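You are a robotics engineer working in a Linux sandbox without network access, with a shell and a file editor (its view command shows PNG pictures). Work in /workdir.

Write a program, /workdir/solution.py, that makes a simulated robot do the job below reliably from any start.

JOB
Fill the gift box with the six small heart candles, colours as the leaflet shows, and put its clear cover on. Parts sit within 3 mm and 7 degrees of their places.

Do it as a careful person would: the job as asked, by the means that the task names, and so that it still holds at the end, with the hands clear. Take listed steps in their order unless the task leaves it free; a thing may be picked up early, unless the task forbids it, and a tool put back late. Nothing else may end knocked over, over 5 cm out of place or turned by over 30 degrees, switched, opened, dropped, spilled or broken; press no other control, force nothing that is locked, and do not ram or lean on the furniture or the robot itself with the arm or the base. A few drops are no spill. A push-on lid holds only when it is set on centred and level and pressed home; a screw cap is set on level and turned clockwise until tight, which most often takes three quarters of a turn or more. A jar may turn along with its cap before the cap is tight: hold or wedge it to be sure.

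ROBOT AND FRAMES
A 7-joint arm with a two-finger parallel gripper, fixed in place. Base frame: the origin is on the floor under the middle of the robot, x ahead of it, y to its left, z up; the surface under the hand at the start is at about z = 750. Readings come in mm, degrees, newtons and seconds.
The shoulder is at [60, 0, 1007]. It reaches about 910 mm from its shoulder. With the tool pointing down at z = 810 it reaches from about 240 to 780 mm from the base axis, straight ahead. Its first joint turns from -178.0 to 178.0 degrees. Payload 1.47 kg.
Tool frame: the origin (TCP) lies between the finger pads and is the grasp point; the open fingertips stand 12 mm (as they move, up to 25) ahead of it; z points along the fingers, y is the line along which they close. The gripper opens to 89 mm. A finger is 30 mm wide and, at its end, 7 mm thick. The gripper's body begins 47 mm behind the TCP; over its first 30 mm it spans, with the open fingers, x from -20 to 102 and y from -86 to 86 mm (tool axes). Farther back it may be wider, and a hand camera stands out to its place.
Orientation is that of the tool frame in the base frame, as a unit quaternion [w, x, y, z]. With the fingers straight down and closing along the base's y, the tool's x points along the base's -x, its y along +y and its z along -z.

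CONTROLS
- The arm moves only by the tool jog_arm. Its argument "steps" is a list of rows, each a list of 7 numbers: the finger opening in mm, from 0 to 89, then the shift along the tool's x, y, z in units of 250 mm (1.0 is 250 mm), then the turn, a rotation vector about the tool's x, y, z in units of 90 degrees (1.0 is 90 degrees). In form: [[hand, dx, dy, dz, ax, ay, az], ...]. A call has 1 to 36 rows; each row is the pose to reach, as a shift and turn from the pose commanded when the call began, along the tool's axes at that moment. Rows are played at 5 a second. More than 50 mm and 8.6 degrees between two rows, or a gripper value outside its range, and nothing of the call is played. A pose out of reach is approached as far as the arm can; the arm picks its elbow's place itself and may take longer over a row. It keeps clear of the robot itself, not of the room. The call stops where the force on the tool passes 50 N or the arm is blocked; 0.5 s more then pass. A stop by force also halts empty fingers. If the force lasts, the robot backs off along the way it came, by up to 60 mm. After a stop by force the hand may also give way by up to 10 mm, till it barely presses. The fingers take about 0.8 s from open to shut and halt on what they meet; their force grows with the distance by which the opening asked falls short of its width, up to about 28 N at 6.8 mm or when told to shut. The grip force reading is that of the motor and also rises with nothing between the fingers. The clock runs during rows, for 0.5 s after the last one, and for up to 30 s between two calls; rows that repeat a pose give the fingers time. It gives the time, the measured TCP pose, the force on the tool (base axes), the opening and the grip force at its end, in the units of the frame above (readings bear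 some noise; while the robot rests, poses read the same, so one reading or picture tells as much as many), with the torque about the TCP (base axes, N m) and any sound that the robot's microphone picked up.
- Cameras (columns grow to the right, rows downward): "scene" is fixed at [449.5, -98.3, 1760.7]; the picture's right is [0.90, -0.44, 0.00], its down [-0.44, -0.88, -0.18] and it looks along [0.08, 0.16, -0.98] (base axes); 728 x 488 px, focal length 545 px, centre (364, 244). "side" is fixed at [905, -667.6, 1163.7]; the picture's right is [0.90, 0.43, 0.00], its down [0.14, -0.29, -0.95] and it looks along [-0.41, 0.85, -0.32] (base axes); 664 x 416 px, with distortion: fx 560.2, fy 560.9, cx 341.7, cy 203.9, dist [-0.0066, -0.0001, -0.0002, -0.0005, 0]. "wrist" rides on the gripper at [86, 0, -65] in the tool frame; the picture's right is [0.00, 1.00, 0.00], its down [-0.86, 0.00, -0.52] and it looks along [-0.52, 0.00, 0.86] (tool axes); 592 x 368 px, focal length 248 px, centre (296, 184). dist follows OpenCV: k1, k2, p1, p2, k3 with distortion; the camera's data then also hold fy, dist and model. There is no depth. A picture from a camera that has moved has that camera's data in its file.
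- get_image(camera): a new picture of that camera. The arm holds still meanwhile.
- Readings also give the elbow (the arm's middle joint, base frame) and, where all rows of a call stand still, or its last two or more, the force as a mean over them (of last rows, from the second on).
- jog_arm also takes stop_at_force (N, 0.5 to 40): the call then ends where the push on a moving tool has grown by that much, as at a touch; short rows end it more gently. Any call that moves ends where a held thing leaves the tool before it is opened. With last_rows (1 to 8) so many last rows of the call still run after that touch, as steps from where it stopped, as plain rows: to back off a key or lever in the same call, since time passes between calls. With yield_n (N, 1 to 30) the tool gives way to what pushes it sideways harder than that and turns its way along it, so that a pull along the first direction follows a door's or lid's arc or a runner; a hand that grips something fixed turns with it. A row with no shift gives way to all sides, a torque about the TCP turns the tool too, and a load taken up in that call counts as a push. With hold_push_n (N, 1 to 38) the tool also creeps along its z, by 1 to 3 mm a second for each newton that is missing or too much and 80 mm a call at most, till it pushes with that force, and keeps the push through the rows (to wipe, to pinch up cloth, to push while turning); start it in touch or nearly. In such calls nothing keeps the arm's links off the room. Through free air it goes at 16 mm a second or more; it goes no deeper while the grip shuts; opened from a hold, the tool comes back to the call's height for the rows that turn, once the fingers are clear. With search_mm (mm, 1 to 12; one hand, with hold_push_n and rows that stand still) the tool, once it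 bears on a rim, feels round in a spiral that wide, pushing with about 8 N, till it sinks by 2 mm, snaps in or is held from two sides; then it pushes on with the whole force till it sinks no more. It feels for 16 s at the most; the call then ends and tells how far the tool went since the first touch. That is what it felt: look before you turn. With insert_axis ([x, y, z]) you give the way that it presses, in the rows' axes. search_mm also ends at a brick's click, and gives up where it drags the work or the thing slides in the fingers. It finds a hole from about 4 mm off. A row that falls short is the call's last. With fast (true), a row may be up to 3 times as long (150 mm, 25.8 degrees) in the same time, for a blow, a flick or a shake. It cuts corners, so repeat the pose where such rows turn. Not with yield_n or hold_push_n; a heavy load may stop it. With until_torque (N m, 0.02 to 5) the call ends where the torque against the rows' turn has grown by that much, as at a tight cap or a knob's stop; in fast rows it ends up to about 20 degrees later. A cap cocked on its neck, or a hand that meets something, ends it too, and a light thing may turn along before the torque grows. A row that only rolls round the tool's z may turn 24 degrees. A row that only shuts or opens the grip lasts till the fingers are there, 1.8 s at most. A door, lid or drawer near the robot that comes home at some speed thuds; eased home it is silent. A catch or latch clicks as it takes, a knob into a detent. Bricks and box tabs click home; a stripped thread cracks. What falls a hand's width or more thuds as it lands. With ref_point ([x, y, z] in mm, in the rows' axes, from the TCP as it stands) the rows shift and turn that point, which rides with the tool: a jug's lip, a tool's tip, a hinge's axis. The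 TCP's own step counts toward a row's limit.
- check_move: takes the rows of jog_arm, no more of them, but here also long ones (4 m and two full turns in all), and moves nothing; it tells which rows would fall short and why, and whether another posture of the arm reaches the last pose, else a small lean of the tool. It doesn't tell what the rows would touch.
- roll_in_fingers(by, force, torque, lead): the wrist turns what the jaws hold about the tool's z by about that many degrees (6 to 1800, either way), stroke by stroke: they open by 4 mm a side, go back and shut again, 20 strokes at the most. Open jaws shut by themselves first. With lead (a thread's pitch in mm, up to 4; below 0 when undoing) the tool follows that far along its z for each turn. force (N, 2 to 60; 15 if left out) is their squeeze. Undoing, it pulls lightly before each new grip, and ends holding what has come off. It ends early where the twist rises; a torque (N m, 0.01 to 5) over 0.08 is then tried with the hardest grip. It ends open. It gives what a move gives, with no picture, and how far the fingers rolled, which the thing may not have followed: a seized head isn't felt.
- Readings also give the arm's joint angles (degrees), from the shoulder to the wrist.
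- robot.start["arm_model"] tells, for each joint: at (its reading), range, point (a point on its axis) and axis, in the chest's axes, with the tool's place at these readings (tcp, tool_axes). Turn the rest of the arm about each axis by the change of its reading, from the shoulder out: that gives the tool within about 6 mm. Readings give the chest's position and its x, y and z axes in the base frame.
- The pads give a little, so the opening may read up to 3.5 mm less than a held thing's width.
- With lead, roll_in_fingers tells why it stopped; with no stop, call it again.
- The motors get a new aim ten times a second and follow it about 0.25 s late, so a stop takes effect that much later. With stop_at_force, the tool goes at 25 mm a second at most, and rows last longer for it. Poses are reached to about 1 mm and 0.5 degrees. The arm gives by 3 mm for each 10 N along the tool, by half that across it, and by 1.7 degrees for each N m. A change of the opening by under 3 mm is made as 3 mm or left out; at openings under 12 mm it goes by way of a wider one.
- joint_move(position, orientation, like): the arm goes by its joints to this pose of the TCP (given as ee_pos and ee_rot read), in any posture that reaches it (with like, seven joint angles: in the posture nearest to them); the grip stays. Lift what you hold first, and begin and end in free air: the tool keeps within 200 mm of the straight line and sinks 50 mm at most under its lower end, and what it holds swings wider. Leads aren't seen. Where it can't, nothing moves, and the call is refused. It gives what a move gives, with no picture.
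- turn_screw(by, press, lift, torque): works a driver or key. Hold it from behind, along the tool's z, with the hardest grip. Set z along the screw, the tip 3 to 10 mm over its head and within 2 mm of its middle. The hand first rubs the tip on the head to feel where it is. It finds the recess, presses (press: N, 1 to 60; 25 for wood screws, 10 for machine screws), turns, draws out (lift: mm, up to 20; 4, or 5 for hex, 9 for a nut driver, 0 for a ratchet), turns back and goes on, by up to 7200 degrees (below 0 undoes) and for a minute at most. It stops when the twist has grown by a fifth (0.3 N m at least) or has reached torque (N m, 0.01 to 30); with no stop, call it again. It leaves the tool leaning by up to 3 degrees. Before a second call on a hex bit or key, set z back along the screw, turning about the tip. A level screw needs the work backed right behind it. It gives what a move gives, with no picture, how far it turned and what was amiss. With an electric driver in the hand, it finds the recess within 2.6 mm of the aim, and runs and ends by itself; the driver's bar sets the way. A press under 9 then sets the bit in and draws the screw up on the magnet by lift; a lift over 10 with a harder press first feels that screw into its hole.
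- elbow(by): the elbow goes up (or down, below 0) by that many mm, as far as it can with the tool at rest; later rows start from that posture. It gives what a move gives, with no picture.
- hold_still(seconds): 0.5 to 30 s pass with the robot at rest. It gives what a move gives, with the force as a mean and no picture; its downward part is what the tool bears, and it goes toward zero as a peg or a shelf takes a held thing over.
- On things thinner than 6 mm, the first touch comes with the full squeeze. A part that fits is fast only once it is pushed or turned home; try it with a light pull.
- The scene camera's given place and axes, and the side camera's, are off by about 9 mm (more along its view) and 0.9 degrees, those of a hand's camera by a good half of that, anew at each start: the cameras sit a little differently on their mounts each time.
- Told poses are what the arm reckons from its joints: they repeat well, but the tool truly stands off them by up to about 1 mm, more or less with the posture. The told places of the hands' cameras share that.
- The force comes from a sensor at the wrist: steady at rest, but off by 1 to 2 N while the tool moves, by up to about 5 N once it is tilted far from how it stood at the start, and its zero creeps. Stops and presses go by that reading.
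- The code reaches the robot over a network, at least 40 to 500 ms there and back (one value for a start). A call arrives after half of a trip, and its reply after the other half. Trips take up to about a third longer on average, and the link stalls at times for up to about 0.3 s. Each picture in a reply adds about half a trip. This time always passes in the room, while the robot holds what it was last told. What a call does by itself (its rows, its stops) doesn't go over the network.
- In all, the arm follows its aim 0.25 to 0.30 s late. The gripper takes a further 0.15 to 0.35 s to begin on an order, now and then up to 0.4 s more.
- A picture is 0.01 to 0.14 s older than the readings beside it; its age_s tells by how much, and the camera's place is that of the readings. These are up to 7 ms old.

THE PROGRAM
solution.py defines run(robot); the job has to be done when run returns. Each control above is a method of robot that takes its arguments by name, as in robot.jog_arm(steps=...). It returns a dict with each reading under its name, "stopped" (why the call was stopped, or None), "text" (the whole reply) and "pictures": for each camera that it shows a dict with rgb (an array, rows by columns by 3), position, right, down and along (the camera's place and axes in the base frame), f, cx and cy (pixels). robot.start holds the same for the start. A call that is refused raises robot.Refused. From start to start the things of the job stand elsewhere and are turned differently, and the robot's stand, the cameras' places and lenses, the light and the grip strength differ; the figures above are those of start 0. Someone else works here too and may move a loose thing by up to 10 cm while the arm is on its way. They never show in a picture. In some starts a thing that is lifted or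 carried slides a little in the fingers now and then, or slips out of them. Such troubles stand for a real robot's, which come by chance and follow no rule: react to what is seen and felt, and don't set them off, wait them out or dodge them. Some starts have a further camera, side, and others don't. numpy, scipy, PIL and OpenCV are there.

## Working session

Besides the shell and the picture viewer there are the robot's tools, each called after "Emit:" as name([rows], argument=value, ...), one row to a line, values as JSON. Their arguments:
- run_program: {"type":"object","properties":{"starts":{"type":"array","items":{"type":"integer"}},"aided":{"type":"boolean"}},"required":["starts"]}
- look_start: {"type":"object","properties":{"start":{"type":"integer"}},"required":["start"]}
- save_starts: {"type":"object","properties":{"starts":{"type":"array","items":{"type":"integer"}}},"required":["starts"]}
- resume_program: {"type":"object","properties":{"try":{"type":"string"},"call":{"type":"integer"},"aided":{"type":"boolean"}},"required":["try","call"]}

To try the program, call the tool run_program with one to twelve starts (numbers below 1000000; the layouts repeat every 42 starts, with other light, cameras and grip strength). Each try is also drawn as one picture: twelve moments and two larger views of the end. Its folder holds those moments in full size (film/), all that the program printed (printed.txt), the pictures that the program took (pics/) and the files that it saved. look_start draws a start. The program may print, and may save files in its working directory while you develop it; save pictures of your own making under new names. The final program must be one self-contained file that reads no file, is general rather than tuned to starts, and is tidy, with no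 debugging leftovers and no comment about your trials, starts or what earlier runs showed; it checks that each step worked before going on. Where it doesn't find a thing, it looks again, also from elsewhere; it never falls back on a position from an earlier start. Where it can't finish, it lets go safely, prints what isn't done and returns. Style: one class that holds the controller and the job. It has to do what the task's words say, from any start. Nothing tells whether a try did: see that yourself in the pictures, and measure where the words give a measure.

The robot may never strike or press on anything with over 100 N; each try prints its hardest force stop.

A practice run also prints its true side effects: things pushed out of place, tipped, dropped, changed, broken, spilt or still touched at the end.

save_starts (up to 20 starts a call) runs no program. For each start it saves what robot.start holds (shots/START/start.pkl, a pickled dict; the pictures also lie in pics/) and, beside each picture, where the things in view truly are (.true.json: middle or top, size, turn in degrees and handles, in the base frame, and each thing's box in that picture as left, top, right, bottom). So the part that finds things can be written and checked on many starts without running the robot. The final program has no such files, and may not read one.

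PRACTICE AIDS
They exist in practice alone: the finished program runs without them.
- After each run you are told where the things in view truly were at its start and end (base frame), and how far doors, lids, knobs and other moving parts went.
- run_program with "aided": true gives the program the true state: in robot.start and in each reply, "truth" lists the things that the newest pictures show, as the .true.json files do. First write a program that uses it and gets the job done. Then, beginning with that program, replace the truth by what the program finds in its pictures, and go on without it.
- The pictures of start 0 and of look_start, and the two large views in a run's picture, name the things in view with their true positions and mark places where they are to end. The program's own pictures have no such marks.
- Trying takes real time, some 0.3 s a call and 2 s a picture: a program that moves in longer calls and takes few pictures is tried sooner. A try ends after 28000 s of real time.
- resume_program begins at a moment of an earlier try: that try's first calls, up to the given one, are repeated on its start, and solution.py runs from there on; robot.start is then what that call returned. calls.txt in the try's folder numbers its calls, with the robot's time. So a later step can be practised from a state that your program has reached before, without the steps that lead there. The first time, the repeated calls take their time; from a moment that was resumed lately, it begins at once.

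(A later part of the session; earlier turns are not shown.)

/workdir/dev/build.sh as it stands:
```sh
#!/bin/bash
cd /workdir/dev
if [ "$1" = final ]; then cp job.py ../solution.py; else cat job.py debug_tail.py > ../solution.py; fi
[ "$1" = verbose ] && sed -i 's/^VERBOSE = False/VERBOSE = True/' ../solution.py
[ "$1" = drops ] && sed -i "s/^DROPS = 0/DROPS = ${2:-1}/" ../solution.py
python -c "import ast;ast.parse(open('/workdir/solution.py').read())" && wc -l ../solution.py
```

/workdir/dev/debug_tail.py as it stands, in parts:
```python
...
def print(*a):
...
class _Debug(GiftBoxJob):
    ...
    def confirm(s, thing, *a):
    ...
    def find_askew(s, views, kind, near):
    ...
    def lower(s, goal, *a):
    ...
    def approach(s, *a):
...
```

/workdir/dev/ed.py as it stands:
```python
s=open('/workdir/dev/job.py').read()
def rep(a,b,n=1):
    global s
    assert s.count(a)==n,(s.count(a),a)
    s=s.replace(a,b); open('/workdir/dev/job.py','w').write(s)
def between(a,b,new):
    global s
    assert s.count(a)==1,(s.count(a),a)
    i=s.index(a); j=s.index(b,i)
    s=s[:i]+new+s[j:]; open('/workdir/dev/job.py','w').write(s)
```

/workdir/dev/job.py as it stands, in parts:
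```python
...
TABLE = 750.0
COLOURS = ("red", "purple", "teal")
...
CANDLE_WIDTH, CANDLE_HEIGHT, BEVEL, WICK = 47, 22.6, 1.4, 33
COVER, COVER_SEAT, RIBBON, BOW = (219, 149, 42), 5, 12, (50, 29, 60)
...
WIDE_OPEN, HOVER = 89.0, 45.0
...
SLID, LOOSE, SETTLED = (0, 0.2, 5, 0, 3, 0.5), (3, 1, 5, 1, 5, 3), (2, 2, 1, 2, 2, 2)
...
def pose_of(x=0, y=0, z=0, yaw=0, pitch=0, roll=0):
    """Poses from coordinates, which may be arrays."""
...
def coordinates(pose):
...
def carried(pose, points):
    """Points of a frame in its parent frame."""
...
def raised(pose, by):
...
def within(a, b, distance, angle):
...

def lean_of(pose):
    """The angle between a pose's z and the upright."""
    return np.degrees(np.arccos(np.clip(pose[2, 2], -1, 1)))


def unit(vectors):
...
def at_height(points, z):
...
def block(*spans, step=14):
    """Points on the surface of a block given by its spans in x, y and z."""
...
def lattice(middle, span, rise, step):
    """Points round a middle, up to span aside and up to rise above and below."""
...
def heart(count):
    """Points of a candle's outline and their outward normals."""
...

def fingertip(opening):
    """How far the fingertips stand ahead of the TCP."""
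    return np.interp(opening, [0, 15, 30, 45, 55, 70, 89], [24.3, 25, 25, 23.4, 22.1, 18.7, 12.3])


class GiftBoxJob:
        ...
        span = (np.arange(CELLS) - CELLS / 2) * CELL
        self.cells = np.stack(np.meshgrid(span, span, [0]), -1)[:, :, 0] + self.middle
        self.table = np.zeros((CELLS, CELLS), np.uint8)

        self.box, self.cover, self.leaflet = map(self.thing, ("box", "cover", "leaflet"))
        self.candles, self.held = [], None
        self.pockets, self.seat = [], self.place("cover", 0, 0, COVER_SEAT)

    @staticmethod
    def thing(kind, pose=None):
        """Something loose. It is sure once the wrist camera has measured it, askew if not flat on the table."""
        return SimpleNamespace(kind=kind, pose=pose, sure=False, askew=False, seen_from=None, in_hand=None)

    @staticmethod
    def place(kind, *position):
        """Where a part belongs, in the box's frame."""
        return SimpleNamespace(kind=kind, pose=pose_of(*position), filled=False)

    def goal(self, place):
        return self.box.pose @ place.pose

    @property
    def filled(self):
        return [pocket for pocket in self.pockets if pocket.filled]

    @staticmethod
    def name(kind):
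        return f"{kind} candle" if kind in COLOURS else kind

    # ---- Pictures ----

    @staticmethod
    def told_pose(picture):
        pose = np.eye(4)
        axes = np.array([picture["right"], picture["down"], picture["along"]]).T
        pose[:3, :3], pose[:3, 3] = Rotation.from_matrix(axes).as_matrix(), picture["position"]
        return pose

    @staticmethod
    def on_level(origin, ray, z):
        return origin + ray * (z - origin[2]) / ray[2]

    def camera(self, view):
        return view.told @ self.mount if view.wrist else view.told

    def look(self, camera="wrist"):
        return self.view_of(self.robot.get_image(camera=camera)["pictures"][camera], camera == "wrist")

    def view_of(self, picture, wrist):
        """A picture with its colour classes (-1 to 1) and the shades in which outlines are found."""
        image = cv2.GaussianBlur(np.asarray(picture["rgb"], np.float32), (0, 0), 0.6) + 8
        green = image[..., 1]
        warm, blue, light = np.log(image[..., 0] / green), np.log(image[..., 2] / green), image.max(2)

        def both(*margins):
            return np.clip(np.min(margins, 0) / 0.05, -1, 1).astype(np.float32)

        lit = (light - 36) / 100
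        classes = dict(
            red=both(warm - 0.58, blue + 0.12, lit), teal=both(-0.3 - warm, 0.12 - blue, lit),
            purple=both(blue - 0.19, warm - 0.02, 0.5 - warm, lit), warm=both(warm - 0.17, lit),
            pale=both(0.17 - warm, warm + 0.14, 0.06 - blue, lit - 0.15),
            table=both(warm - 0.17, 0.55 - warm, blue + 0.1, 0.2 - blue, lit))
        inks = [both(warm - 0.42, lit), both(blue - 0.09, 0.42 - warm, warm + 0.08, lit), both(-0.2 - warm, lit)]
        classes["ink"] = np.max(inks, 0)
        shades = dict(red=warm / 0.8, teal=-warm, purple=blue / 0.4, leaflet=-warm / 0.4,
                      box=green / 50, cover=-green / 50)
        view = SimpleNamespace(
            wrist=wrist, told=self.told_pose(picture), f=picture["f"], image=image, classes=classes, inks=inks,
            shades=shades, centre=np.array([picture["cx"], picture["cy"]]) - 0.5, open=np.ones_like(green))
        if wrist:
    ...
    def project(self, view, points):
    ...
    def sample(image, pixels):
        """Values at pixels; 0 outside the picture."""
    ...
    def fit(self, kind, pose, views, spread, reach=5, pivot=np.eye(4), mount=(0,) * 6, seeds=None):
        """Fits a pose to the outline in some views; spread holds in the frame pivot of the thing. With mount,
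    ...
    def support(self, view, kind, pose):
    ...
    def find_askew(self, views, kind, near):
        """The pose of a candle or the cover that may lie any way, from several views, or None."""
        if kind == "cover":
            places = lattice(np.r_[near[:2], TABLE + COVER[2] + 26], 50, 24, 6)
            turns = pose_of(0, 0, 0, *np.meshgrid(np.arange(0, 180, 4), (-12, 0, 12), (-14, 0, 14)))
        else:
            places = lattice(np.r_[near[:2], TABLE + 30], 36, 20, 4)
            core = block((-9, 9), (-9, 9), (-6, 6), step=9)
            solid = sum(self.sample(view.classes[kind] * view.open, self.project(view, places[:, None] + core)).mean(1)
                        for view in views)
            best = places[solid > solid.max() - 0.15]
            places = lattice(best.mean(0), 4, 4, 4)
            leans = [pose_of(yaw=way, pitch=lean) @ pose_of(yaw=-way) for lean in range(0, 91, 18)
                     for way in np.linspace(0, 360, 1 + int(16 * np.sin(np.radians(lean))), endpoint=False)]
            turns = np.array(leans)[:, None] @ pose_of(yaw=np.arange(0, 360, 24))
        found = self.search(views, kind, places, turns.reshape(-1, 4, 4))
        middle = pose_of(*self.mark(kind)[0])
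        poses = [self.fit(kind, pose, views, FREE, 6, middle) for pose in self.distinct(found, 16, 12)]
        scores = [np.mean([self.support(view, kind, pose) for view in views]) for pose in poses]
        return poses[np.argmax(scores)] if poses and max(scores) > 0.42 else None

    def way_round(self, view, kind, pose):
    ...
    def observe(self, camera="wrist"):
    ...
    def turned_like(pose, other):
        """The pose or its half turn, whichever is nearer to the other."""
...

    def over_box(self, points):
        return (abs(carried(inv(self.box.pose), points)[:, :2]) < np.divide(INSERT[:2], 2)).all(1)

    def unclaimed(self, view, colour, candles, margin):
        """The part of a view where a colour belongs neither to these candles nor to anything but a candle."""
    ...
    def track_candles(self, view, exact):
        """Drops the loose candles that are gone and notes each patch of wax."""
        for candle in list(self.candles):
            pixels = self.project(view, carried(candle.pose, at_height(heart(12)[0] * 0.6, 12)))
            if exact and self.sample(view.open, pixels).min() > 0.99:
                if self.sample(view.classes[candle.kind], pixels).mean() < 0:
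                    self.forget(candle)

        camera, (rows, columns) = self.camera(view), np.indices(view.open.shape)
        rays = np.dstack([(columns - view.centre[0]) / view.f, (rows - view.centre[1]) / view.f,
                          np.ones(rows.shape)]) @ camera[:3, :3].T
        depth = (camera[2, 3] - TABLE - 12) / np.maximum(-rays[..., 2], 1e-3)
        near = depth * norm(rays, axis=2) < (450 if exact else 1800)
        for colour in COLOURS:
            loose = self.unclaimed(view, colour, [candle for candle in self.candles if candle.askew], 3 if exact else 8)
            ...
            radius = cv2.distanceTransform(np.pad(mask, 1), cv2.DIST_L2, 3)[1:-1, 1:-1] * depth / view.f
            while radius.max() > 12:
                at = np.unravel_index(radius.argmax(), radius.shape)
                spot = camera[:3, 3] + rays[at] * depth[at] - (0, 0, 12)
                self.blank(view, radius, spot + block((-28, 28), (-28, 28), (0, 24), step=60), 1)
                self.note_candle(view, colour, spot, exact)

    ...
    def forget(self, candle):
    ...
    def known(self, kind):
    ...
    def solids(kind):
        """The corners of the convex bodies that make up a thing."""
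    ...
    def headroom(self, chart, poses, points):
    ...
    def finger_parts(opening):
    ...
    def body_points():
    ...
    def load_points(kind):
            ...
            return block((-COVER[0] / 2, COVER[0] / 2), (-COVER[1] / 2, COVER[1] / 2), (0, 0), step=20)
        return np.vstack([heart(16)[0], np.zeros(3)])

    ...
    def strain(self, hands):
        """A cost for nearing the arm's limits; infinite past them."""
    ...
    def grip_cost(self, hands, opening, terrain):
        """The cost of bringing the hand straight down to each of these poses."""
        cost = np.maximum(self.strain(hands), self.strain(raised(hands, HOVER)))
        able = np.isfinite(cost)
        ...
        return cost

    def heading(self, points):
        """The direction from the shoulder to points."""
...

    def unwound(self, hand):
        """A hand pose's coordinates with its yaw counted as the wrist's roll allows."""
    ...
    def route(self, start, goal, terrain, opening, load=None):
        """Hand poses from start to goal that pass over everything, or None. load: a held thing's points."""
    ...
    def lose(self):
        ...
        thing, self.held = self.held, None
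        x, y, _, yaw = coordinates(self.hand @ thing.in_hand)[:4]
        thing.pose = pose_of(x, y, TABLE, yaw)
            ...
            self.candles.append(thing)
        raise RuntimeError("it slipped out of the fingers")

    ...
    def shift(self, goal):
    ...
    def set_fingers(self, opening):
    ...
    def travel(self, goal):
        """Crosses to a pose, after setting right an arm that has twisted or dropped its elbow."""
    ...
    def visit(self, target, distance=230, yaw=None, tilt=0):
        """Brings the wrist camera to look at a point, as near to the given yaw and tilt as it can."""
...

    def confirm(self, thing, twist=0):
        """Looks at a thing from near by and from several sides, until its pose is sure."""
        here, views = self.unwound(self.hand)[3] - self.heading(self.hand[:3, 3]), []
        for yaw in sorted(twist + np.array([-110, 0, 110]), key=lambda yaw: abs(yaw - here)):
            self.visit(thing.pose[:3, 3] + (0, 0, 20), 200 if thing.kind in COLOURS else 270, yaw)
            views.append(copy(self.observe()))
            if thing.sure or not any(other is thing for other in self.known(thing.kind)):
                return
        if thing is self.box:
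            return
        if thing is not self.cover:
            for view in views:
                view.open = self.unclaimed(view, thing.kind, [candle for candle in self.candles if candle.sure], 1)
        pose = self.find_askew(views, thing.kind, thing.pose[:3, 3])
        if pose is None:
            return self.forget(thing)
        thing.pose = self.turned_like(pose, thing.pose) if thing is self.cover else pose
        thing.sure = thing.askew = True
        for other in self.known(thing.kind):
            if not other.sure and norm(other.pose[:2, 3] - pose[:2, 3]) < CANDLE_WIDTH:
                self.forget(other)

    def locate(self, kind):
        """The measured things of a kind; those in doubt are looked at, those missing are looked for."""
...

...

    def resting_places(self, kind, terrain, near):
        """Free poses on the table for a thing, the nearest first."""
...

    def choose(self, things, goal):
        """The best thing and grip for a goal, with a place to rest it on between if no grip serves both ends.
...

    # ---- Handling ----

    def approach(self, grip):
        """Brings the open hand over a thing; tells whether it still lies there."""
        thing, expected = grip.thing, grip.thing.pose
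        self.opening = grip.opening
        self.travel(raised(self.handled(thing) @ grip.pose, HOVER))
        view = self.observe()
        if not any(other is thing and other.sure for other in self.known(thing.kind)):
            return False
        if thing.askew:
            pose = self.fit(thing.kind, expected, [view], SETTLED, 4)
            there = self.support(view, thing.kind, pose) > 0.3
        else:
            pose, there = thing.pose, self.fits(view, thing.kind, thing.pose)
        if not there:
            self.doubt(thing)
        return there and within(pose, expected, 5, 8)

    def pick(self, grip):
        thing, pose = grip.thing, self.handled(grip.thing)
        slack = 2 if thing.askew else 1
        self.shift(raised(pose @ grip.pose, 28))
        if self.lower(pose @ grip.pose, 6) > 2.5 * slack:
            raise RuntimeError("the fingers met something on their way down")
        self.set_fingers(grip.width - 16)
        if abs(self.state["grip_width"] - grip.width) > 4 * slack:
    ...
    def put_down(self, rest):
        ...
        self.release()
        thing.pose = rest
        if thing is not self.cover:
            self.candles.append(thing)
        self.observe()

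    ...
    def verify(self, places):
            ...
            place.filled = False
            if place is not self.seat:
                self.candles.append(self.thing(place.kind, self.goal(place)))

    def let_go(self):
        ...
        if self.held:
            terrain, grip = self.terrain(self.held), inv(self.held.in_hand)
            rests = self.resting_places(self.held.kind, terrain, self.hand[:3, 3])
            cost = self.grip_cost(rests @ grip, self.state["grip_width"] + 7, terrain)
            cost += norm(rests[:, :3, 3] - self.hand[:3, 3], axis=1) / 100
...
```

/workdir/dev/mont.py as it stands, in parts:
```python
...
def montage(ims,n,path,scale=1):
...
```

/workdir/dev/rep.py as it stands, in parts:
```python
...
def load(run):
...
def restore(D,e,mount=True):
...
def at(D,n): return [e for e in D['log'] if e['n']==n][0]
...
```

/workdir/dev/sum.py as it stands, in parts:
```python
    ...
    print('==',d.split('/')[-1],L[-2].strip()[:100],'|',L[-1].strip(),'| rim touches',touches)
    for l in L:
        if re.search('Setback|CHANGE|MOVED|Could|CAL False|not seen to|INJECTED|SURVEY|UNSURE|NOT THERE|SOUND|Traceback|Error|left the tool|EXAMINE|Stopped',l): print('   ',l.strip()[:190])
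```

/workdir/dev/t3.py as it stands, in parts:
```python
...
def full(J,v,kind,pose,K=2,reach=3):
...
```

View /workdir/dev/v/a.png

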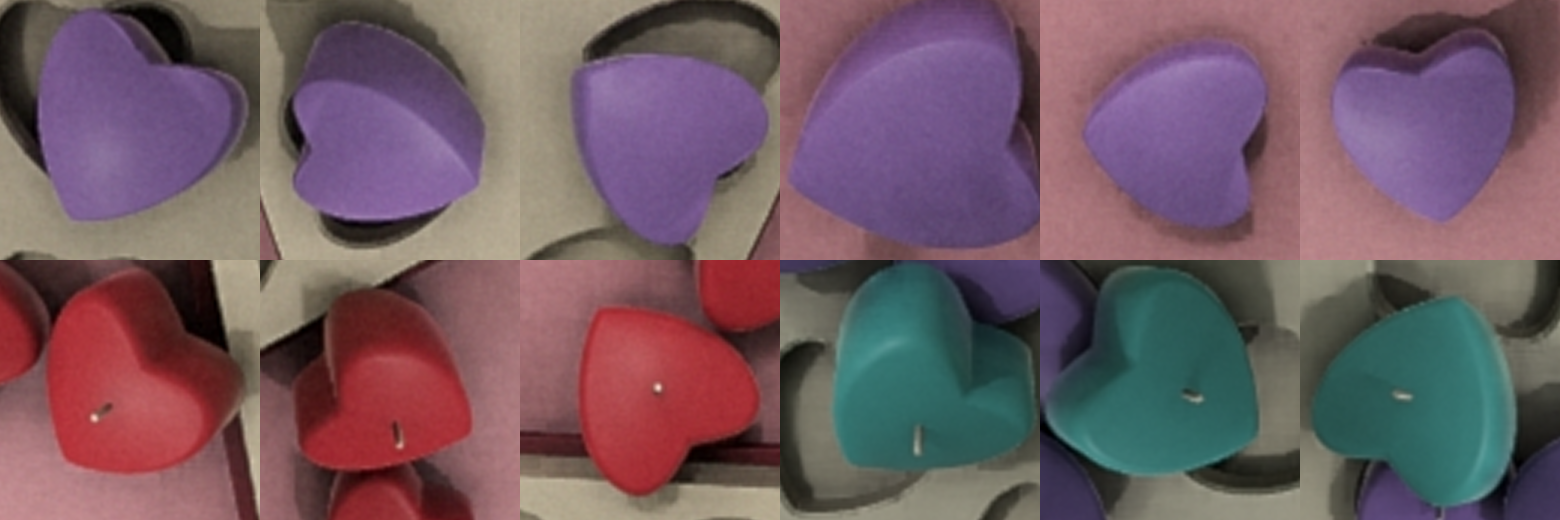

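```bash
cd /workdir/dev && cat > t9.py <<'E'
from rep import *
def wick(J,v,kind,pose):
    pts=lattice(np.array([0,0,CANDLE_HEIGHT+2.]),7,0,0.7); pts=pts[norm(pts[:,:2],axis=1)<7]
    u=J.project(v,carried(pose,pts)); s=J.sample(v.shades[kind],u); c=J.sample(v.image,u)
    m=np.median(c,0); dev=norm(np.log(c/m),axis=1).max()
    return np.median(s)-s.min(), 1-s.min()/np.median(s), dev, J.sample(v.open,u).min()
np.set_printoptions(precision=2)
R={}
for r in ['017_start%d'%k for k in (3,4,5,6,7,8,9,10)]+['018_start0','018_start2']:
    D=load(r)
    for e in D['log']:
        if e['step'] not in('approach','confirm','put_down') or not e['wrist']: continue
        J,v=restore(D,e)
        for t in e['truth']:
            if 'candle' in t['name'] and t['tilt'] in (0,180) and t['centre'][2]==762:
                kind=t['name'].split()[1]; p=pose_of(*t['centre'][:2],750,t['yaw']+t['tilt']); d=norm(J.camera(v)[:3,3]-p[:3,3])
                if d>260: continue
                *w,o=wick(J,v,kind,p)
                if o<.99: continue
                R.setdefault((kind,'up' if t['tilt']==0 else 'down','near' if d<170 else 'far'),[]).append(w)
                q=p@pose_of(12,9); pts=None
                if t['tilt']==0 and (J.camera(v)[2,3]-770)/d>.85:
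                    q=p@pose_of(-11,8) if (inv(p)@J.camera(v))[0,3]<0 else p@pose_of(11,8)
                    *w,o=wick(J,v,kind,q)
                    if o>.99: R.setdefault((kind,'plain','near' if d<170 else 'far'),[]).append(w)
for k in sorted(R): A=np.array(R[k]); print(k,len(A),'min',A.min(0),'p10',np.percentile(A,10,0),'p50',np.median(A,0),'p90',np.percentile(A,90,0),'max',A.max(0))
E
python t9.py
```

```text
('purple', 'down', 'far') 2 min [0.04 0.03 0.15] p10 [0.05 0.05 0.15] p50 [0.1  0.1  0.17] p90 [0.15 0.15 0.18] max [0.17 0.16 0.18]
('purple', 'down', 'near') 2 min [0.06 0.05 0.16] p10 [0.06 0.06 0.19] p50 [0.09 0.08 0.32] p90 [0.12 0.11 0.45] max [0.12 0.12 0.48]
('purple', 'plain', 'far') 3 min [0.05 0.05 0.05] p10 [0.06 0.05 0.06] p50 [0.08 0.07 0.09] p90 [0.11 0.1  0.1 ] max [0.11 0.11 0.11]
('purple', 'plain', 'near') 3 min [0.04 0.04 0.09] p10 [0.04 0.04 0.1 ] p50 [0.06 0.05 0.14] p90 [0.09 0.09 0.23] max [0.1  0.1  0.25]
('purple', 'up', 'far') 35 min [0.27 0.36 0.39] p10 [0.45 0.48 0.56] p50 [0.71 0.71 0.87] p90 [1.07 0.94 1.32] max [1.14 1.   1.45]
('purple', 'up', 'near') 20 min [0.48 0.61 0.37] p10 [0.63 0.65 0.51] p50 [0.89 0.88 0.8 ] p90 [1.15 1.02 1.23] max [1.17 1.15 1.52]
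('red', 'plain', 'far') 11 min [0.09 0.07 0.11] p10 [0.1  0.07 0.14] p50 [0.18 0.15 0.26] p90 [0.22 0.17 0.39] max [0.28 0.25 0.44]
('red', 'plain', 'near') 1 min [0.14 0.1  0.23] p10 [0.14 0.1  0.23] p50 [0.14 0.1  0.23] p90 [0.14 0.1  0.23] max [0.14 0.1  0.23]
('red', 'up', 'far') 50 min [0.21 0.27 0.49] p10 [0.56 0.55 0.74] p50 [0.94 0.74 1.2 ] p90 [1.21 0.84 1.51] max [1.29 0.87 1.67]
('red', 'up', 'near') 17 min [0.49 0.53 0.7 ] p10 [0.58 0.61 0.76] p50 [1.06 0.76 1.12] p90 [1.22 0.91 1.63] max [1.26 0.92 1.78]
('teal', 'plain', 'far') 11 min [0.01 0.02 0.06] p10 [0.01 0.02 0.07] p50 [0.03 0.04 0.1 ] p90 [0.12 0.2  0.22] max [0.13 0.24 0.24]
('teal', 'plain', 'near') 1 min [0.04 0.06 0.19] p10 [0.04 0.06 0.19] p50 [0.04 0.06 0.19] p90 [0.04 0.06 0.19] max [0.04 0.06 0.19]
('teal', 'up', 'far') 44 min [0.08 0.19 0.46] p10 [0.24 0.53 0.51] p50 [0.4  0.63 0.79] p90 [0.58 0.84 1.25] max [0.67 0.94 1.52]
('teal', 'up', 'near') 18 min [0.24 0.52 0.59] p10 [0.25 0.54 0.61] p50 [0.48 0.72 0.9 ] p90 [0.64 0.94 1.23] max [0.65 0.97 1.57]/workdir/dev/t9.py:5: RuntimeWarning: invalid value encountered in divide
  m=np.median(c,0); dev=norm(np.log(c/m),axis=1).max()
/workdir/dev/t9.py:6: RuntimeWarning: invalid value encountered in scalar divide
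  return np.median(s)-s.min(), 1-s.min()/np.median(s), dev, J.sample(v.open,u).min()
/workdir/dev/t9.py:5: RuntimeWarning: divide by zero encountered in divide
  m=np.median(c,0); dev=norm(np.log(c/m),axis=1).max()
/workdir/dev/t9.py:5: RuntimeWarning: divide by zero encountered in log
  m=np.median(c,0); dev=norm(np.log(c/m),axis=1).max()
```

```bash
cd /workdir/dev && python - <<'E'
from ed import *
rep('''def lean_of(pose):
    """The angle between a pose's z and the upright."""
    return np.degrees(np.arccos(np.clip(pose[2, 2], -1, 1)))''','''def lean_of(poses):
    """The angle between a pose's z and the upright."""
    return np.degrees(np.arccos(np.clip(poses[..., 2, 2], -1, 1)))''')
rep('''def fingertip(opening):''','''def pinch(turn):
    """Where fingers that are turned so meet a candle's outline: the middle between them, and their offset."""
    level = pose_of(yaw=turn)[:3, :3]
    outline = heart(180)[0] @ level
    left, right = (outline[side * outline[:, 1] > (side * outline[:, 1]).max() - 0.5].mean(0) for side in (1, -1))
    return level @ (left + right) / 2, abs(left - right)[0]


def capsized(pose):
    """The pose of a candle that fills the same space with its other face up."""
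    return pose @ pose_of(z=CANDLE_HEIGHT, pitch=180)


def fingertip(opening):''')
between('''            places = lattice(np.r_[near[:2], TABLE + 30], 36, 20, 4)''','''            leans = [''','''            places = lattice(np.r_[near[:2], TABLE + 36], 90, 24, 6)
            core = block((-9, 9), (-9, 9), (-6, 6), step=12)
            solid = sum(self.sample(view.classes[kind] * view.open, self.project(view, places[:, None] + core)).mean(1)
                        for view in views)
            best = places[(solid > solid.max() - 0.15) & (norm(places - places[solid.argmax()], axis=1) < 30)]
            places = lattice(best.mean(0), 4, 8, 4)
''')
rep('''        return poses[np.argmax(scores)] if poses and max(scores) > 0.42 else None
''','''        if not poses or max(scores) < 0.42:
            return None
        pose = poses[np.argmax(scores)]
        if kind == "cover":
            return self.turned_like(pose, self.cover.pose)
        return max(pose, capsized(pose), key=lambda pose: sum(self.wick(view, kind, pose) for view in views))

    def wick(self, view, colour, pose):
        """Above 0 where a wick shows on a candle's top, below 0 where that face is bare, 0 where it is hidden."""
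        spot = lattice(np.array([0, 0, CANDLE_HEIGHT + 1.5]), 6.3, 0, 0.7)
        pixels = self.project(view, carried(pose, spot[norm(spot[:, :2], axis=1) < 6.5]))
        facing = unit(self.camera(view)[:3, 3] - pose[:3, 3]) @ pose[:3, 2]
        if facing < 0.3 or self.sample(view.open, pixels).min() < 0.99:
            return 0
        shade = self.sample(view.shades[colour], pixels)
        return facing * min(0.7 - shade.min() / max(np.median(shade), 0.1), 0.3)
''')
rep('''            while radius.max() > 12:
''','''            radius[radius > 0] += 4 * exact * self.over_box(spots[radius > 0]) if exact else 0
            while radius.max() > 12:
''')
rep('''                at = np.unravel_index(radius.argmax(), radius.shape)
                spot = camera[:3, 3] + rays[at] * depth[at] - (0, 0, 12)
''','''                spot = spots[np.unravel_index(radius.argmax(), radius.shape)]
''')
rep('''            radius[radius > 0] += 4 * exact * self.over_box(spots[radius > 0]) if exact else 0
''','')
rep('''        near = depth * norm(rays, axis=2) < (450 if exact else 1800)
''','''        spots = camera[:3, 3] + rays * depth[..., None] - (0, 0, 12)
        near = depth * norm(rays, axis=2) < (450 if exact else 1800)
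''')
between('''    def confirm(self, thing, twist=0):''','''    def locate(self''','''    def confirm(self, thing, twist=0):
        """Looks at a thing from near by and from several sides, until it is measured, flat or askew."""
        kind, here = thing.kind, self.unwound(self.hand)[3] - self.heading(self.hand[:3, 3])
        measured, views = [other for other in self.known(kind) if other.sure], []
        for yaw in sorted(twist + np.array([-110, 0, 110]), key=lambda yaw: abs(yaw - here)):
            self.visit(thing.pose[:3, 3] + (0, 0, 20), *((210, yaw, -10) if kind in COLOURS else (270, yaw)))
            views.append(copy(self.observe()))
            others = [other for other in self.known(kind) if not any(other is each for each in measured)]
            gaps = [norm(other.pose[:3, 3] - thing.pose[:3, 3]) for other in others]
            thing = others[np.argmin(gaps)] if min(gaps, default=np.inf) < 150 else thing
            if thing.sure:
                return
        if kind in COLOURS:
            for view in views:
                view.open = self.unclaimed(view, kind, [candle for candle in self.candles if candle.sure], 1)
        pose = None if thing is self.box else self.find_askew(views, kind, thing.pose[:3, 3])
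        self.forget(thing)
        if pose is not None:
            self.enter_askew(thing, pose)

''')
rep('''    @staticmethod
    def doubt(thing):''','''    def enter_askew(self, thing, pose):
        thing.pose, thing.sure, thing.askew = pose, True, True
        if thing is not self.cover:
            self.candles = [other for other in self.candles if other.kind != thing.kind
                            or norm(other.pose[:2, 3] - pose[:2, 3]) > (20 if other.sure else 60)] + [thing]

    @staticmethod
    def doubt(thing):''')
between('''    @staticmethod
    def grips(kind, rough):''','''    def resting_places(''','''    @staticmethod
    def grips(kind):
        """Hand poses in a thing's frame, with their widths, their costs and what they add for a final fit."""
        if kind == "cover":
            turns = range(-135, 181, 45)
        else:
            turns = [side + aside for side in (-90, 90) for aside in range(-40, 41, 10)]
        found = []
        for turn, tilt in product(turns, range(-20, 56, 5)):
            pose, aslant = pose_of(yaw=turn, pitch=-tilt), abs(abs(turn) - 90)
            if kind == "cover":
                width, lowest, contact = {0: 50, 45: 46, 90: 28}[aslant], COVER[2] + 2.5, np.array([0, 2.0, 0])
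                cost, final = aslant / 22, np.inf if aslant == 45 else aslant / 5
            else:
                width, lowest, contact = CANDLE_WIDTH, 13 - min(abs(tilt) / 15, 1.3), pinch(turn)[0]
                cost, final = (aslant / 25) ** 2, 0.3 * (turn < 0)
            tip = fingertip(width)
            pose[:2, 3] = (contact - pose[:3, :3] @ (-np.clip(tilt / 3, -7, 7), 0, 5 - tip))[:2]
            pose[2, 3] = lowest - min((pose[:3, :3] @ (x, 0, -tip))[2] for x in (-15, 15))
            found.append((pose, width, cost + abs(tilt) / 8 + (tilt / 30) ** 2, final))
        return [np.array(column) for column in zip(*found)]

    @staticmethod
    def grips_all_round():
        """Hand poses for a candle that may lie any way, and their costs by how much of its rim the pads hold."""
        tilts, asides, depths = (grid.ravel() for grid in np.meshgrid(
            np.arange(-180, 180, 7.5), (-8, -4, 0, 4, 8), (-2, 1, 4, 8)))
        tip, rim = fingertip(CANDLE_WIDTH), at_height(np.zeros((10, 2)), np.linspace(-9, 9, 10))
        poses = pose_of(pitch=tilts) @ pose_of(asides, 0, tip - depths)
        x, _, z = carried(inv(poses), rim).T
        share = ((abs(x) < 13) & (z > 2 - tip)).mean(0)
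        poses, costs = poses[share > 0.25], (4 * (1 - share) + (8 - depths) / 4 + abs(asides) / 8)[share > 0.25]
        pinches = [(turn, *pinch(turn)) for turn in range(0, 360, 15)]
        return (np.vstack([pose_of(*middle[:2], CANDLE_HEIGHT / 2, turn) @ poses for turn, middle, _ in pinches]),
                np.concatenate([costs + offset / 4 for _, _, offset in pinches]))

    def rightings(self, grips, costs):
        """For each tilt of the hand, the best way to set down a candle that lay askew: the grip's index, the
        candle's pose on the table and the cost. One that lies upside down is first stood on its rim."""
        usable, ways = np.flatnonzero(np.isfinite(costs)), []
        fingers, body = np.vstack(self.finger_parts(CANDLE_WIDTH)), self.body_points()
        for tilt in range(-30, 61, 5) if len(usable) else ():
            hand = pose_of(pitch=-tilt)
            poses = hand @ inv(grips[usable])
            corners = carried(poses, self.solids("red")[0])
            foot, lean = np.c_[corners.mean(1)[:, :2], corners[..., 2].min(1)], lean_of(poses)
            on_rim = 6 + abs(lean - 90) / 3 + (corners[..., 2].mean(1) - foot[:, 2]) / 2
            cost = costs[usable] + (tilt / 30) ** 2 + np.select(
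                [lean < 40, abs(lean - 90) < 11, lean > 160], [lean / 8, on_rim, 40], np.inf)
            cost[foot[:, 2] > min(carried(hand, fingers)[:, 2].min() - 2, carried(hand, body)[:, 2].min() - 12)] = np.inf
            k = cost.argmin()
            ways.append((usable[k], pose_of(*-foot[k]) @ poses[k], cost[k]))
        return ways

''')
between('''    def choose(self, things, goal):''','''    # ---- Handling ----''','''    def options(self, thing, goal):
        """Ways to take a thing to a goal, or to rest it on the table where no grip serves both ends."""
        terrain, (grips, widths, costs, finals) = self.terrain(thing), self.grips(thing.kind)
        wide, narrow = widths.max() + 14, widths.max() + 6
        fitting = costs + finals + self.grip_cost(goal @ grips, narrow, terrain)
        final_grips, final_costs = grips[np.argsort(fitting)[:6]], np.sort(fitting)[:6]
        if thing.askew and thing is not self.cover:
            grips, costs = self.grips_all_round()
            widths = np.full(len(grips), CANDLE_WIDTH)
            ways = self.rightings(grips, costs + self.grip_cost(thing.pose @ grips, wide, terrain))
        else:
            taking = self.grip_cost(thing.pose @ grips, wide, terrain)
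            ways = [(k, np.eye(4), costs[k] + taking[k]) for k in np.argsort(costs + taking)[:12]]
        found = [] if thing.askew else [(taking[k] + fitting[k], k, None) for k in np.argsort(taking + fitting)[:10]]
        if not found or found[0][0] > 6:
            rests = self.resting_places(thing.kind, terrain, thing.pose[:3, 3])
            onward = norm(rests[:, :3, 3] - thing.pose[:3, 3], axis=1) / 200 + 5
            again = (final_costs + self.grip_cost(rests[:, None] @ final_grips, wide, terrain)).min(1)
            onward += np.minimum(again, 10) if thing.askew else again
            for k, laid, cost in ways:
                total = cost + onward + self.grip_cost(rests @ laid @ grips[k], wide, terrain)
                found += [(total[rest], k, rests[rest] @ laid) for rest in np.argsort(total)[:3]]
        return [SimpleNamespace(cost=cost, thing=thing, pose=grips[k], width=widths[k], opening=wide, rest=rest,
                                terrain=terrain) for cost, k, rest in found if np.isfinite(cost)]

    def choose(self, things, goal):
        """The best option that the arm has a way for; what lies askew comes first."""
        things = [thing for thing in things if thing.askew] or things
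        options = [option for thing in things for option in self.options(thing, goal)]
        for grip in sorted(options, key=lambda option: option.cost):
            ends = [raised(end @ grip.pose, HOVER) for end in (grip.thing.pose, goal if grip.rest is None else grip.rest)]
            load = carried(inv(grip.pose), self.load_points(grip.thing.kind))
            if self.route(*ends, grip.terrain, grip.width, load) is not None:
                if self.route(self.hand, ends[0], self.terrain(), grip.opening) is not None:
                    return grip
        raise RuntimeError("it is out of reach")

''')
between('''        cost = np.maximum(self.strain(hands), self.strain(raised(hands, HOVER)))''','''    def heading(''','''        slant = np.degrees(np.arcsin(np.minimum(abs(hands[..., 2, 1]), 1)))
        able = (slant < 20) & (lean_of(hands) < 65)
        cost = np.where(able, (slant / 8) ** 2, np.inf)
        cost[able] += np.maximum(self.strain(hands[able]), self.strain(raised(hands[able], HOVER)))
        able = np.isfinite(cost)
        fingers, body = np.vstack(self.finger_parts(opening)), self.body_points()
        clear = (self.headroom(terrain.close, hands[able], fingers) > 0.5) & (
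            self.headroom(terrain.close, hands[able], body) > 12)
        tight = [self.headroom(terrain.roomy, hands[able], part) < room for part, room in ((fingers, 0), (body, 10))]
        cost[able] += np.where(clear, tight[0] + 3.0 * tight[1], np.inf)
        return cost

''')
rep('''        return np.vstack([heart(16)[0], np.zeros(3)])''','''        return np.vstack([np.zeros(3), heart(12)[0], at_height(heart(12)[0], CANDLE_HEIGHT)])''')
between('''    def approach(self, grip):''','''        self.set_fingers(grip.width - 16)''','''    def approach(self, grip):
        """Brings the open hand over a thing; tells whether it lies there as thought."""
        thing, expected = grip.thing, grip.thing.pose
        self.opening = grip.opening
        self.travel(raised(expected @ grip.pose, HOVER))
        view = self.observe()
        if not any(other is thing and other.sure for other in self.known(thing.kind)):
            return False
        pose = self.fit(thing.kind, expected, [view], SETTLED, 4) if thing.askew else thing.pose
        if self.support(view, thing.kind, pose) < (0.3 if thing.askew else 0.5):
            self.doubt(thing)
        elif thing is not self.cover and not thing.askew and self.wick(view, thing.kind, pose) < 0:
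            self.enter_askew(thing, capsized(pose))
        else:
            return within(pose, expected, 5, 8)
        return False

    def pick(self, grip):
        thing, pose = grip.thing, grip.thing.pose
        slack = 2 if thing.askew else 1
        self.shift(raised(pose @ grip.pose, 28))
        if self.lower(pose @ grip.pose, 6) > 2.5 * slack:
            raise RuntimeError("the fingers met something on their way down")
''')
rep('''        thing.pose = rest
        if thing is not self.cover:
            self.candles.append(thing)
        self.observe()''','''        self.expect(thing, rest)
        self.observe()''')
between('''        x, y, _, yaw = coordinates(self.hand @ thing.in_hand)[:4]''','''        raise RuntimeError("it slipped''','''        self.expect(thing, self.hand @ thing.in_hand)
''')
rep('''    def over_box(self, points):''','''    def expect(self, thing, pose):
        """Notes that a part is to be looked for under a pose."""
        thing.pose = pose_of(*pose[:2, 3], TABLE, coordinates(pose)[3])
        self.doubt(thing)
        if thing is not self.cover:
            self.candles.append(thing)

    def over_box(self, points):''')
rep('''            if place is not self.seat:
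                self.candles.append(self.thing(place.kind, self.goal(place)))
''','''            self.expect(self.cover if place is self.seat else self.thing(place.kind), self.goal(place))
''')
rep('''            terrain, grip = self.terrain(self.held), inv(self.held.in_hand)
            rests = self.resting_places(self.held.kind, terrain, self.hand[:3, 3])
''','''            terrain, grip = self.terrain(self.held), inv(self.held.in_hand)
            rests = self.resting_places(self.held.kind, terrain, self.hand[:3, 3])
''')
E
cat > t10.py <<'E'
from rep import *
import time
# find_askew + choose on logged examine views
for r,ns in (('018_start0',(31,33,36)),('018_start0',(99,101,104)),('018_start0',(151,153,156)),('018_start2',(28,30,34)),('018_start2',(76,78,80)),('018_start2',(126,128,130)),('018_start2',(183,185,188)),('018_start0',(115,))):
    D=load(r); es=[e for e in D['log'] if ns[0]<=e['n']<=ns[-1]] if len(ns)>1 else [e for e in D['log'] if e['n']>=115][:3]
    V=[restore(D,e)[1] for e in es]; J,v=restore(D,es[-1])
    t=max([t for t in es[-1]['truth'] if 'candle' in t['name']],key=lambda t:t['tilt']+t['centre'][2]); kind=t['name'].split()[1]
    J.candles=[c for c in J.candles if c.kind!=kind or norm(c.pose[:2,3]-t['centre'][:2])>60]
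    for v in V: v.open=J.unclaimed(v,kind,[c for c in J.candles if c.sure],1)
    t0=time.time(); p=J.find_askew(V,kind,np.array(t['centre'])+(20,-15,0)); t1=time.time()
    print(r,[e['n'] for e in es],kind,t['centre'],t['tilt'],'err',carried(p,np.array([[0,0,12.]]))[0]-t['centre'],'lean %.0f'%lean_of(p),'wick',[round(float(J.wick(v,kind,p)),2) for v in V],[round(float(J.wick(v,kind,capsized(p))),2) for v in V],'%.1fs'%(t1-t0))
    th=J.thing(kind); J.enter_askew(th,p)
    try:
        g=J.choose([th],J.goal([q for q in J.pockets if q.kind==kind][-1])); 
        print('    cost %.1f'%g.cost,'pick',coordinates(p@g.pose),'rest',coordinates(g.rest@g.pose),'lean %.0f'%lean_of(g.rest),'%.1fs'%(time.time()-t1))
    except RuntimeError as e: print('    ',e)
E
python t10.py
```

```text
018_start0 [31, 33, 36] red [511.0, 254.0, 768.0] 26 err [-0.9  0.4  1.1] lean 25 wick [0.25, 0.17, 0.3] [0.0, 0.0, 0.0] 1.8s
    cost 6.6 pick [510.6 260.2 783.2 -39.  -32.5  -2. ] rest [536.7 313.3 777.3 -20.   -5.    0. ] lean 2 1.1s
018_start0 [99, 101, 104] purple [617.0, 155.0, 779.0] 155 err [-1.   0.2  1.7] lean 156 wick [0.0, 0.0, 0.0] [-0.11, -0.19, -0.22] 1.8s
    cost 26.6 pick [619.  139.8 796.8  96.1 -51.4  -1.3] rest [565.4 391.1 795.9 180.   15.    0. ] lean 90 0.9sTraceback (most recent call last):
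  File "/workdir/dev/t10.py", line 11, in <module>
    print(r,[e['n'] for e in es],kind,t['centre'],t['tilt'],'err',carried(p,np.array([[0,0,12.]]))[0]-t['centre'],'lean %.0f'%lean_of(p),'wick',[round(float(J.wick(v,kind,p)),2) for v in V],[round(float(J.wick(v,kind,capsized(p))),2) for v in V],'%.1fs'%(t1-t0))
                                                                  ~~~~~~~^^^^^^^^^^^^^^^^^^^^^^^^^
  File "/workdir/dev/job.py", line 64, in carried
    return points @ np.swapaxes(pose[..., :3, :3], -1, -2) + pose[..., None, :3, 3]
                                ~~~~^^^^^^^^^^^^^
TypeError: 'NoneType' object is not subscriptable
```

```bash
cd /workdir/dev && cat > t8.py <<'E'
from rep import *
D=load('018_start0'); es=[at(D,n) for n in (151,153,156)]
V=[restore(D,e)[1] for e in es]; J,v=restore(D,es[-1]); kind='teal'
print([(c.kind,c.sure,c.pose[:2,3]) for c in J.candles],[p.filled for p in J.pockets])
near=np.array([658,106,779.])+(20,-15,0)
places = lattice(np.r_[near[:2], TABLE + 36], 90, 24, 6)
core = block((-9, 9), (-9, 9), (-6, 6), step=12)
solid = sum(J.sample(view.classes[kind] * view.open, J.project(view, places[:, None] + core)).mean(1) for view in V)
best = places[(solid > solid.max() - 0.15) & (norm(places - places[solid.argmax()], axis=1) < 30)]
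print(solid.max(),places[solid.argmax()],best.mean(0),len(best))
montage([np.uint8(v.rgb*(0.5+0.5*(v.classes[kind]>0))[...,None]) for v in V],3,'v/a.png')
E
python t8.py
```

```text
[('red', True, array([501. , 304.8])), ('purple', True, array([373.1, 184.6])), ('teal', True, array([489.7,  38.1])), ('teal', False, array([664.5, 100.8]))] [True, True, False, False, False, False]
3.0 [654. 103. 780.] [658.6 107.2 774.2] 26
```

```bash
cd /workdir/dev && sed -i "s/if 'candle' in t\['name'\]\],key/if 'candle' in t['name'] and not (t['centre'][2]==771 and t['tilt']==180)],key/" t10.py && python t10.py | tail -n +5
```

```text
018_start0 [151, 153, 156] teal [658.0, 106.0, 779.0] 18 err [-0.5  1.   0.2] lean 17 wick [0.27, 0.3, 0.21] [0.0, 0.0, 0.0] 1.7s
    cost 7.7 pick [662.8 104.9 795.1 106.5   9.4   2.4] rest [ 575.   -41.1  777.8 -120.    -5.     0. ] lean 2 0.9s
018_start2 [28, 30, 34] red [641.0, 204.0, 771.0] 0 err [ 0.3 -0.3  0.1] lean 4 wick [0.28, 0.28, 0.28] [0.0, 0.0, 0.0] 1.6s
    cost 9.9 pick [646.5 210.7 793.1  50.9  -3.8  -0.8] rest [501.  205.4 783.4   0.    0.    0. ] lean 0 0.8s
018_start2 [77, 80] purple [638.0, 196.0, 794.0] 0 err [-0.1  0.7  2.4] lean 13 wick [0.3, 0.23] [0.0, 0.0] 1.1s
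    cost 6.7 pick [ 642.7  195.2  811.5 -124.4   13.4   -1.4] rest [ 496.6  208.4  776.4 -100.     0.     0. ] lean 0 0.9s
018_start2 [126, 128, 130] purple [651.0, 178.0, 789.0] 31 err [ 0.7 -0.9  0.6] lean 35 wick [0.25, 0.28, 0.29] [0.0, 0.0, 0.0] 1.6s
    cost 8.8 pick [651.8 171.8 803.6 -52.8  32.7  12.8] rest [568.3 284.  776.4   0.    0.    0. ] lean 0 0.7s
018_start2 [183, 185, 188] purple [650.0, 173.0, 788.0] 25 err [-0.  -0.3  1. ] lean 30 wick [0.29, 0.0, 0.28] [0.0, 0.0, 0.0] 1.7s
    cost 8.6 pick [647.2 173.7 805.2 121.6 -21.3  -7.6] rest [581.6 286.8 776.7   0.    5.    0. ] lean 2 0.7s
018_start0 [115, 117, 119] purple [573.0, 391.0, 762.0] 180 err [-0.2  0.5  1.3] lean 177 wick [0.0, 0.0, 0.0] [-0.2, -0.25, -0.14] 1.7s
    cost 24.3 pick [565.  398.5 775.6 -45.  -57.1   2.4] rest [500.7 382.5 783.8 -40.   30.   -0. ] lean 90 0.9s
```

```bash
cd /workdir/dev && python - <<'E'
from ed import *
rep("(slant / 8) ** 2","(slant / 6) ** 2")
s=open('sum.py').read()
s=s.replace("for l in L:\n","seen=0\n    for l in L:\n        seen+='SURVEY' in l\n        if seen>6: break\n").replace("|CHANGE","")
open('sum.py','w').write(s)
E
./build.sh drops 1
```

```text
1484 ../solution.py
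```

Emit:
run_program(starts=[0,2,4], aided=true)

```text
start 0: the program ran to its end; ended at 670 s after 406 calls; force stops 0; side effects: none; picture: runs/019_start0/film.png
truly, at the start (base frame, mm): heart gift box middle [588.0, 143.0, 759.0], turned -48.0 degrees; small red heart candle middle [504.0, 297.0, 762.0], turned 151.0 degrees; small purple heart candle middle [374.0, 185.0, 762.0], turned 15.0 degrees; small teal heart candle middle [490.0, 38.0, 762.0], turned 57.0 degrees; small teal heart candle middle [576.0, -38.0, 762.0], turned -118.0 degrees; small red heart candle middle [387.0, 300.0, 762.0], turned -125.0 degrees; small purple heart candle middle [438.0, 371.0, 762.0], turned 166.0 degrees; clear gift box cover middle [750.0, -61.0, 780.0], turned 48.0 degrees
truly, at the end (base frame, mm): heart gift box middle [589.0, 142.0, 759.0], turned -48.0 degrees; small red heart candle middle [562.0, 119.0, 771.0], turned -48.0 degrees; small purple heart candle middle [609.0, 66.0, 771.0], turned -49.0 degrees; small teal heart candle middle [516.0, 171.0, 771.0], turned -48.0 degrees; small teal heart candle middle [659.0, 111.0, 771.0], turned -48.0 degrees; small red heart candle middle [565.0, 216.0, 771.0], turned -47.0 degrees; small purple heart candle middle [613.0, 163.0, 771.0], turned -48.0 degrees; clear gift box cover middle [590.0, 142.0, 785.0], turned -48.0 degrees; gift box leaflet middle [835.0, 216.0, 883.0], turned -45.0 degrees
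The box is filled and its cover is on. calls 406 clock 670.2 cpu 46

start 2: the program ran to its end; ended at 78 s after 38 calls; force stops 0; side effects: none; picture: runs/019_start2/film.png
truly, at the start (base frame, mm): heart gift box middle [673.0, 134.0, 759.0], turned -40.0 degrees; small red heart candle middle [550.0, 61.0, 762.0], turned 137.0 degrees; small purple heart candle middle [446.0, 318.0, 762.0], turned -175.0 degrees; small teal heart candle middle [546.0, 395.0, 762.0], turned -40.0 degrees; small teal heart candle middle [558.0, 292.0, 762.0], turned -166.0 degrees; small red heart candle middle [401.0, 239.0, 762.0], turned -63.0 degrees; small purple heart candle middle [493.0, 106.0, 762.0], turned 159.0 degrees; clear gift box cover middle [800.0, -40.0, 780.0], turned 44.0 degrees; toy frog middle [565.0, 569.0, 814.0], turned -59.0 degrees; toy mouse middle [533.0, 610.0, 803.0], turned -59.0 degrees; toy crab middle [475.0, 654.0, 797.0], turned -53.0 degrees; toy duck middle [510.0, 635.0, 792.0], turned -53.0 degrees; toy lamb middle [449.0, 679.0, 796.0], turned -53.0 degrees; pink bauble middle [371.0, 697.0, 785.0], turned -45.0 degrees; toy pig middle [574.0, 644.0, 847.0], turned -59.0 degrees; toy owl middle [609.0, 610.0, 846.0], turned -59.0 degrees
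truly, at the end (base frame, mm): heart gift box middle [673.0, 134.0, 759.0], turned -40.0 degrees; small red heart candle middle [550.0, 61.0, 762.0], turned 137.0 degrees; small purple heart candle middle [446.0, 318.0, 762.0], turned -175.0 degrees; small teal heart candle middle [546.0, 395.0, 762.0], turned -40.0 degrees; small teal heart candle middle [558.0, 292.0, 762.0], turned -166.0 degrees; small red heart candle middle [401.0, 239.0, 762.0], turned -63.0 degrees; small purple heart candle middle [493.0, 106.0, 762.0], turned 159.0 degrees; clear gift box cover middle [800.0, -40.0, 780.0], turned 44.0 degrees
Not done: 6 of the candles, and the cover. calls 38 clock 78.0 cpu 7

start 4: the program ran to its end; ended at 635 s after 354 calls; force stops 0; side effects: none; picture: runs/019_start4/film.png
truly, at the start (base frame, mm): heart gift box middle [639.0, 170.0, 759.0], turned -39.0 degrees; small red heart candle middle [501.0, 113.0, 762.0], turned 47.0 degrees; small purple heart candle middle [476.0, 257.0, 762.0], turned -29.0 degrees; small teal heart candle middle [373.0, 214.0, 762.0], turned 103.0 degrees; small teal heart candle middle [567.0, 38.0, 762.0], turned -12.0 degrees; small red heart candle middle [590.0, 405.0, 762.0], turned 148.0 degrees; small purple heart candle middle [464.0, 396.0, 762.0], turned -32.0 degrees; clear gift box cover middle [764.0, -35.0, 780.0], turned 52.0 degrees; toy frog middle [530.0, 605.0, 814.0], turned -59.0 degrees; toy owl middle [573.0, 646.0, 846.0], turned -59.0 degrees; toy mouse middle [498.0, 645.0, 803.0], turned -59.0 degrees; toy pig middle [539.0, 679.0, 847.0], turned -59.0 degrees; toy duck middle [475.0, 670.0, 792.0], turned -53.0 degrees
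truly, at the end (base frame, mm): heart gift box middle [639.0, 170.0, 759.0], turned -38.0 degrees; small red heart candle middle [604.0, 238.0, 771.0], turned -38.0 degrees; small purple heart candle middle [660.0, 196.0, 771.0], turned -38.0 degrees; small teal heart candle middle [562.0, 184.0, 771.0], turned -37.0 degrees; small teal heart candle middle [714.0, 154.0, 771.0], turned -38.0 degrees; small red heart candle middle [618.0, 141.0, 771.0], turned -37.0 degrees; small purple heart candle middle [673.0, 98.0, 771.0], turned -38.0 degrees; clear gift box cover middle [639.0, 170.0, 785.0], turned -38.0 degrees
The box is filled and its cover is on. calls 354 clock 635.4 cpu 41
```

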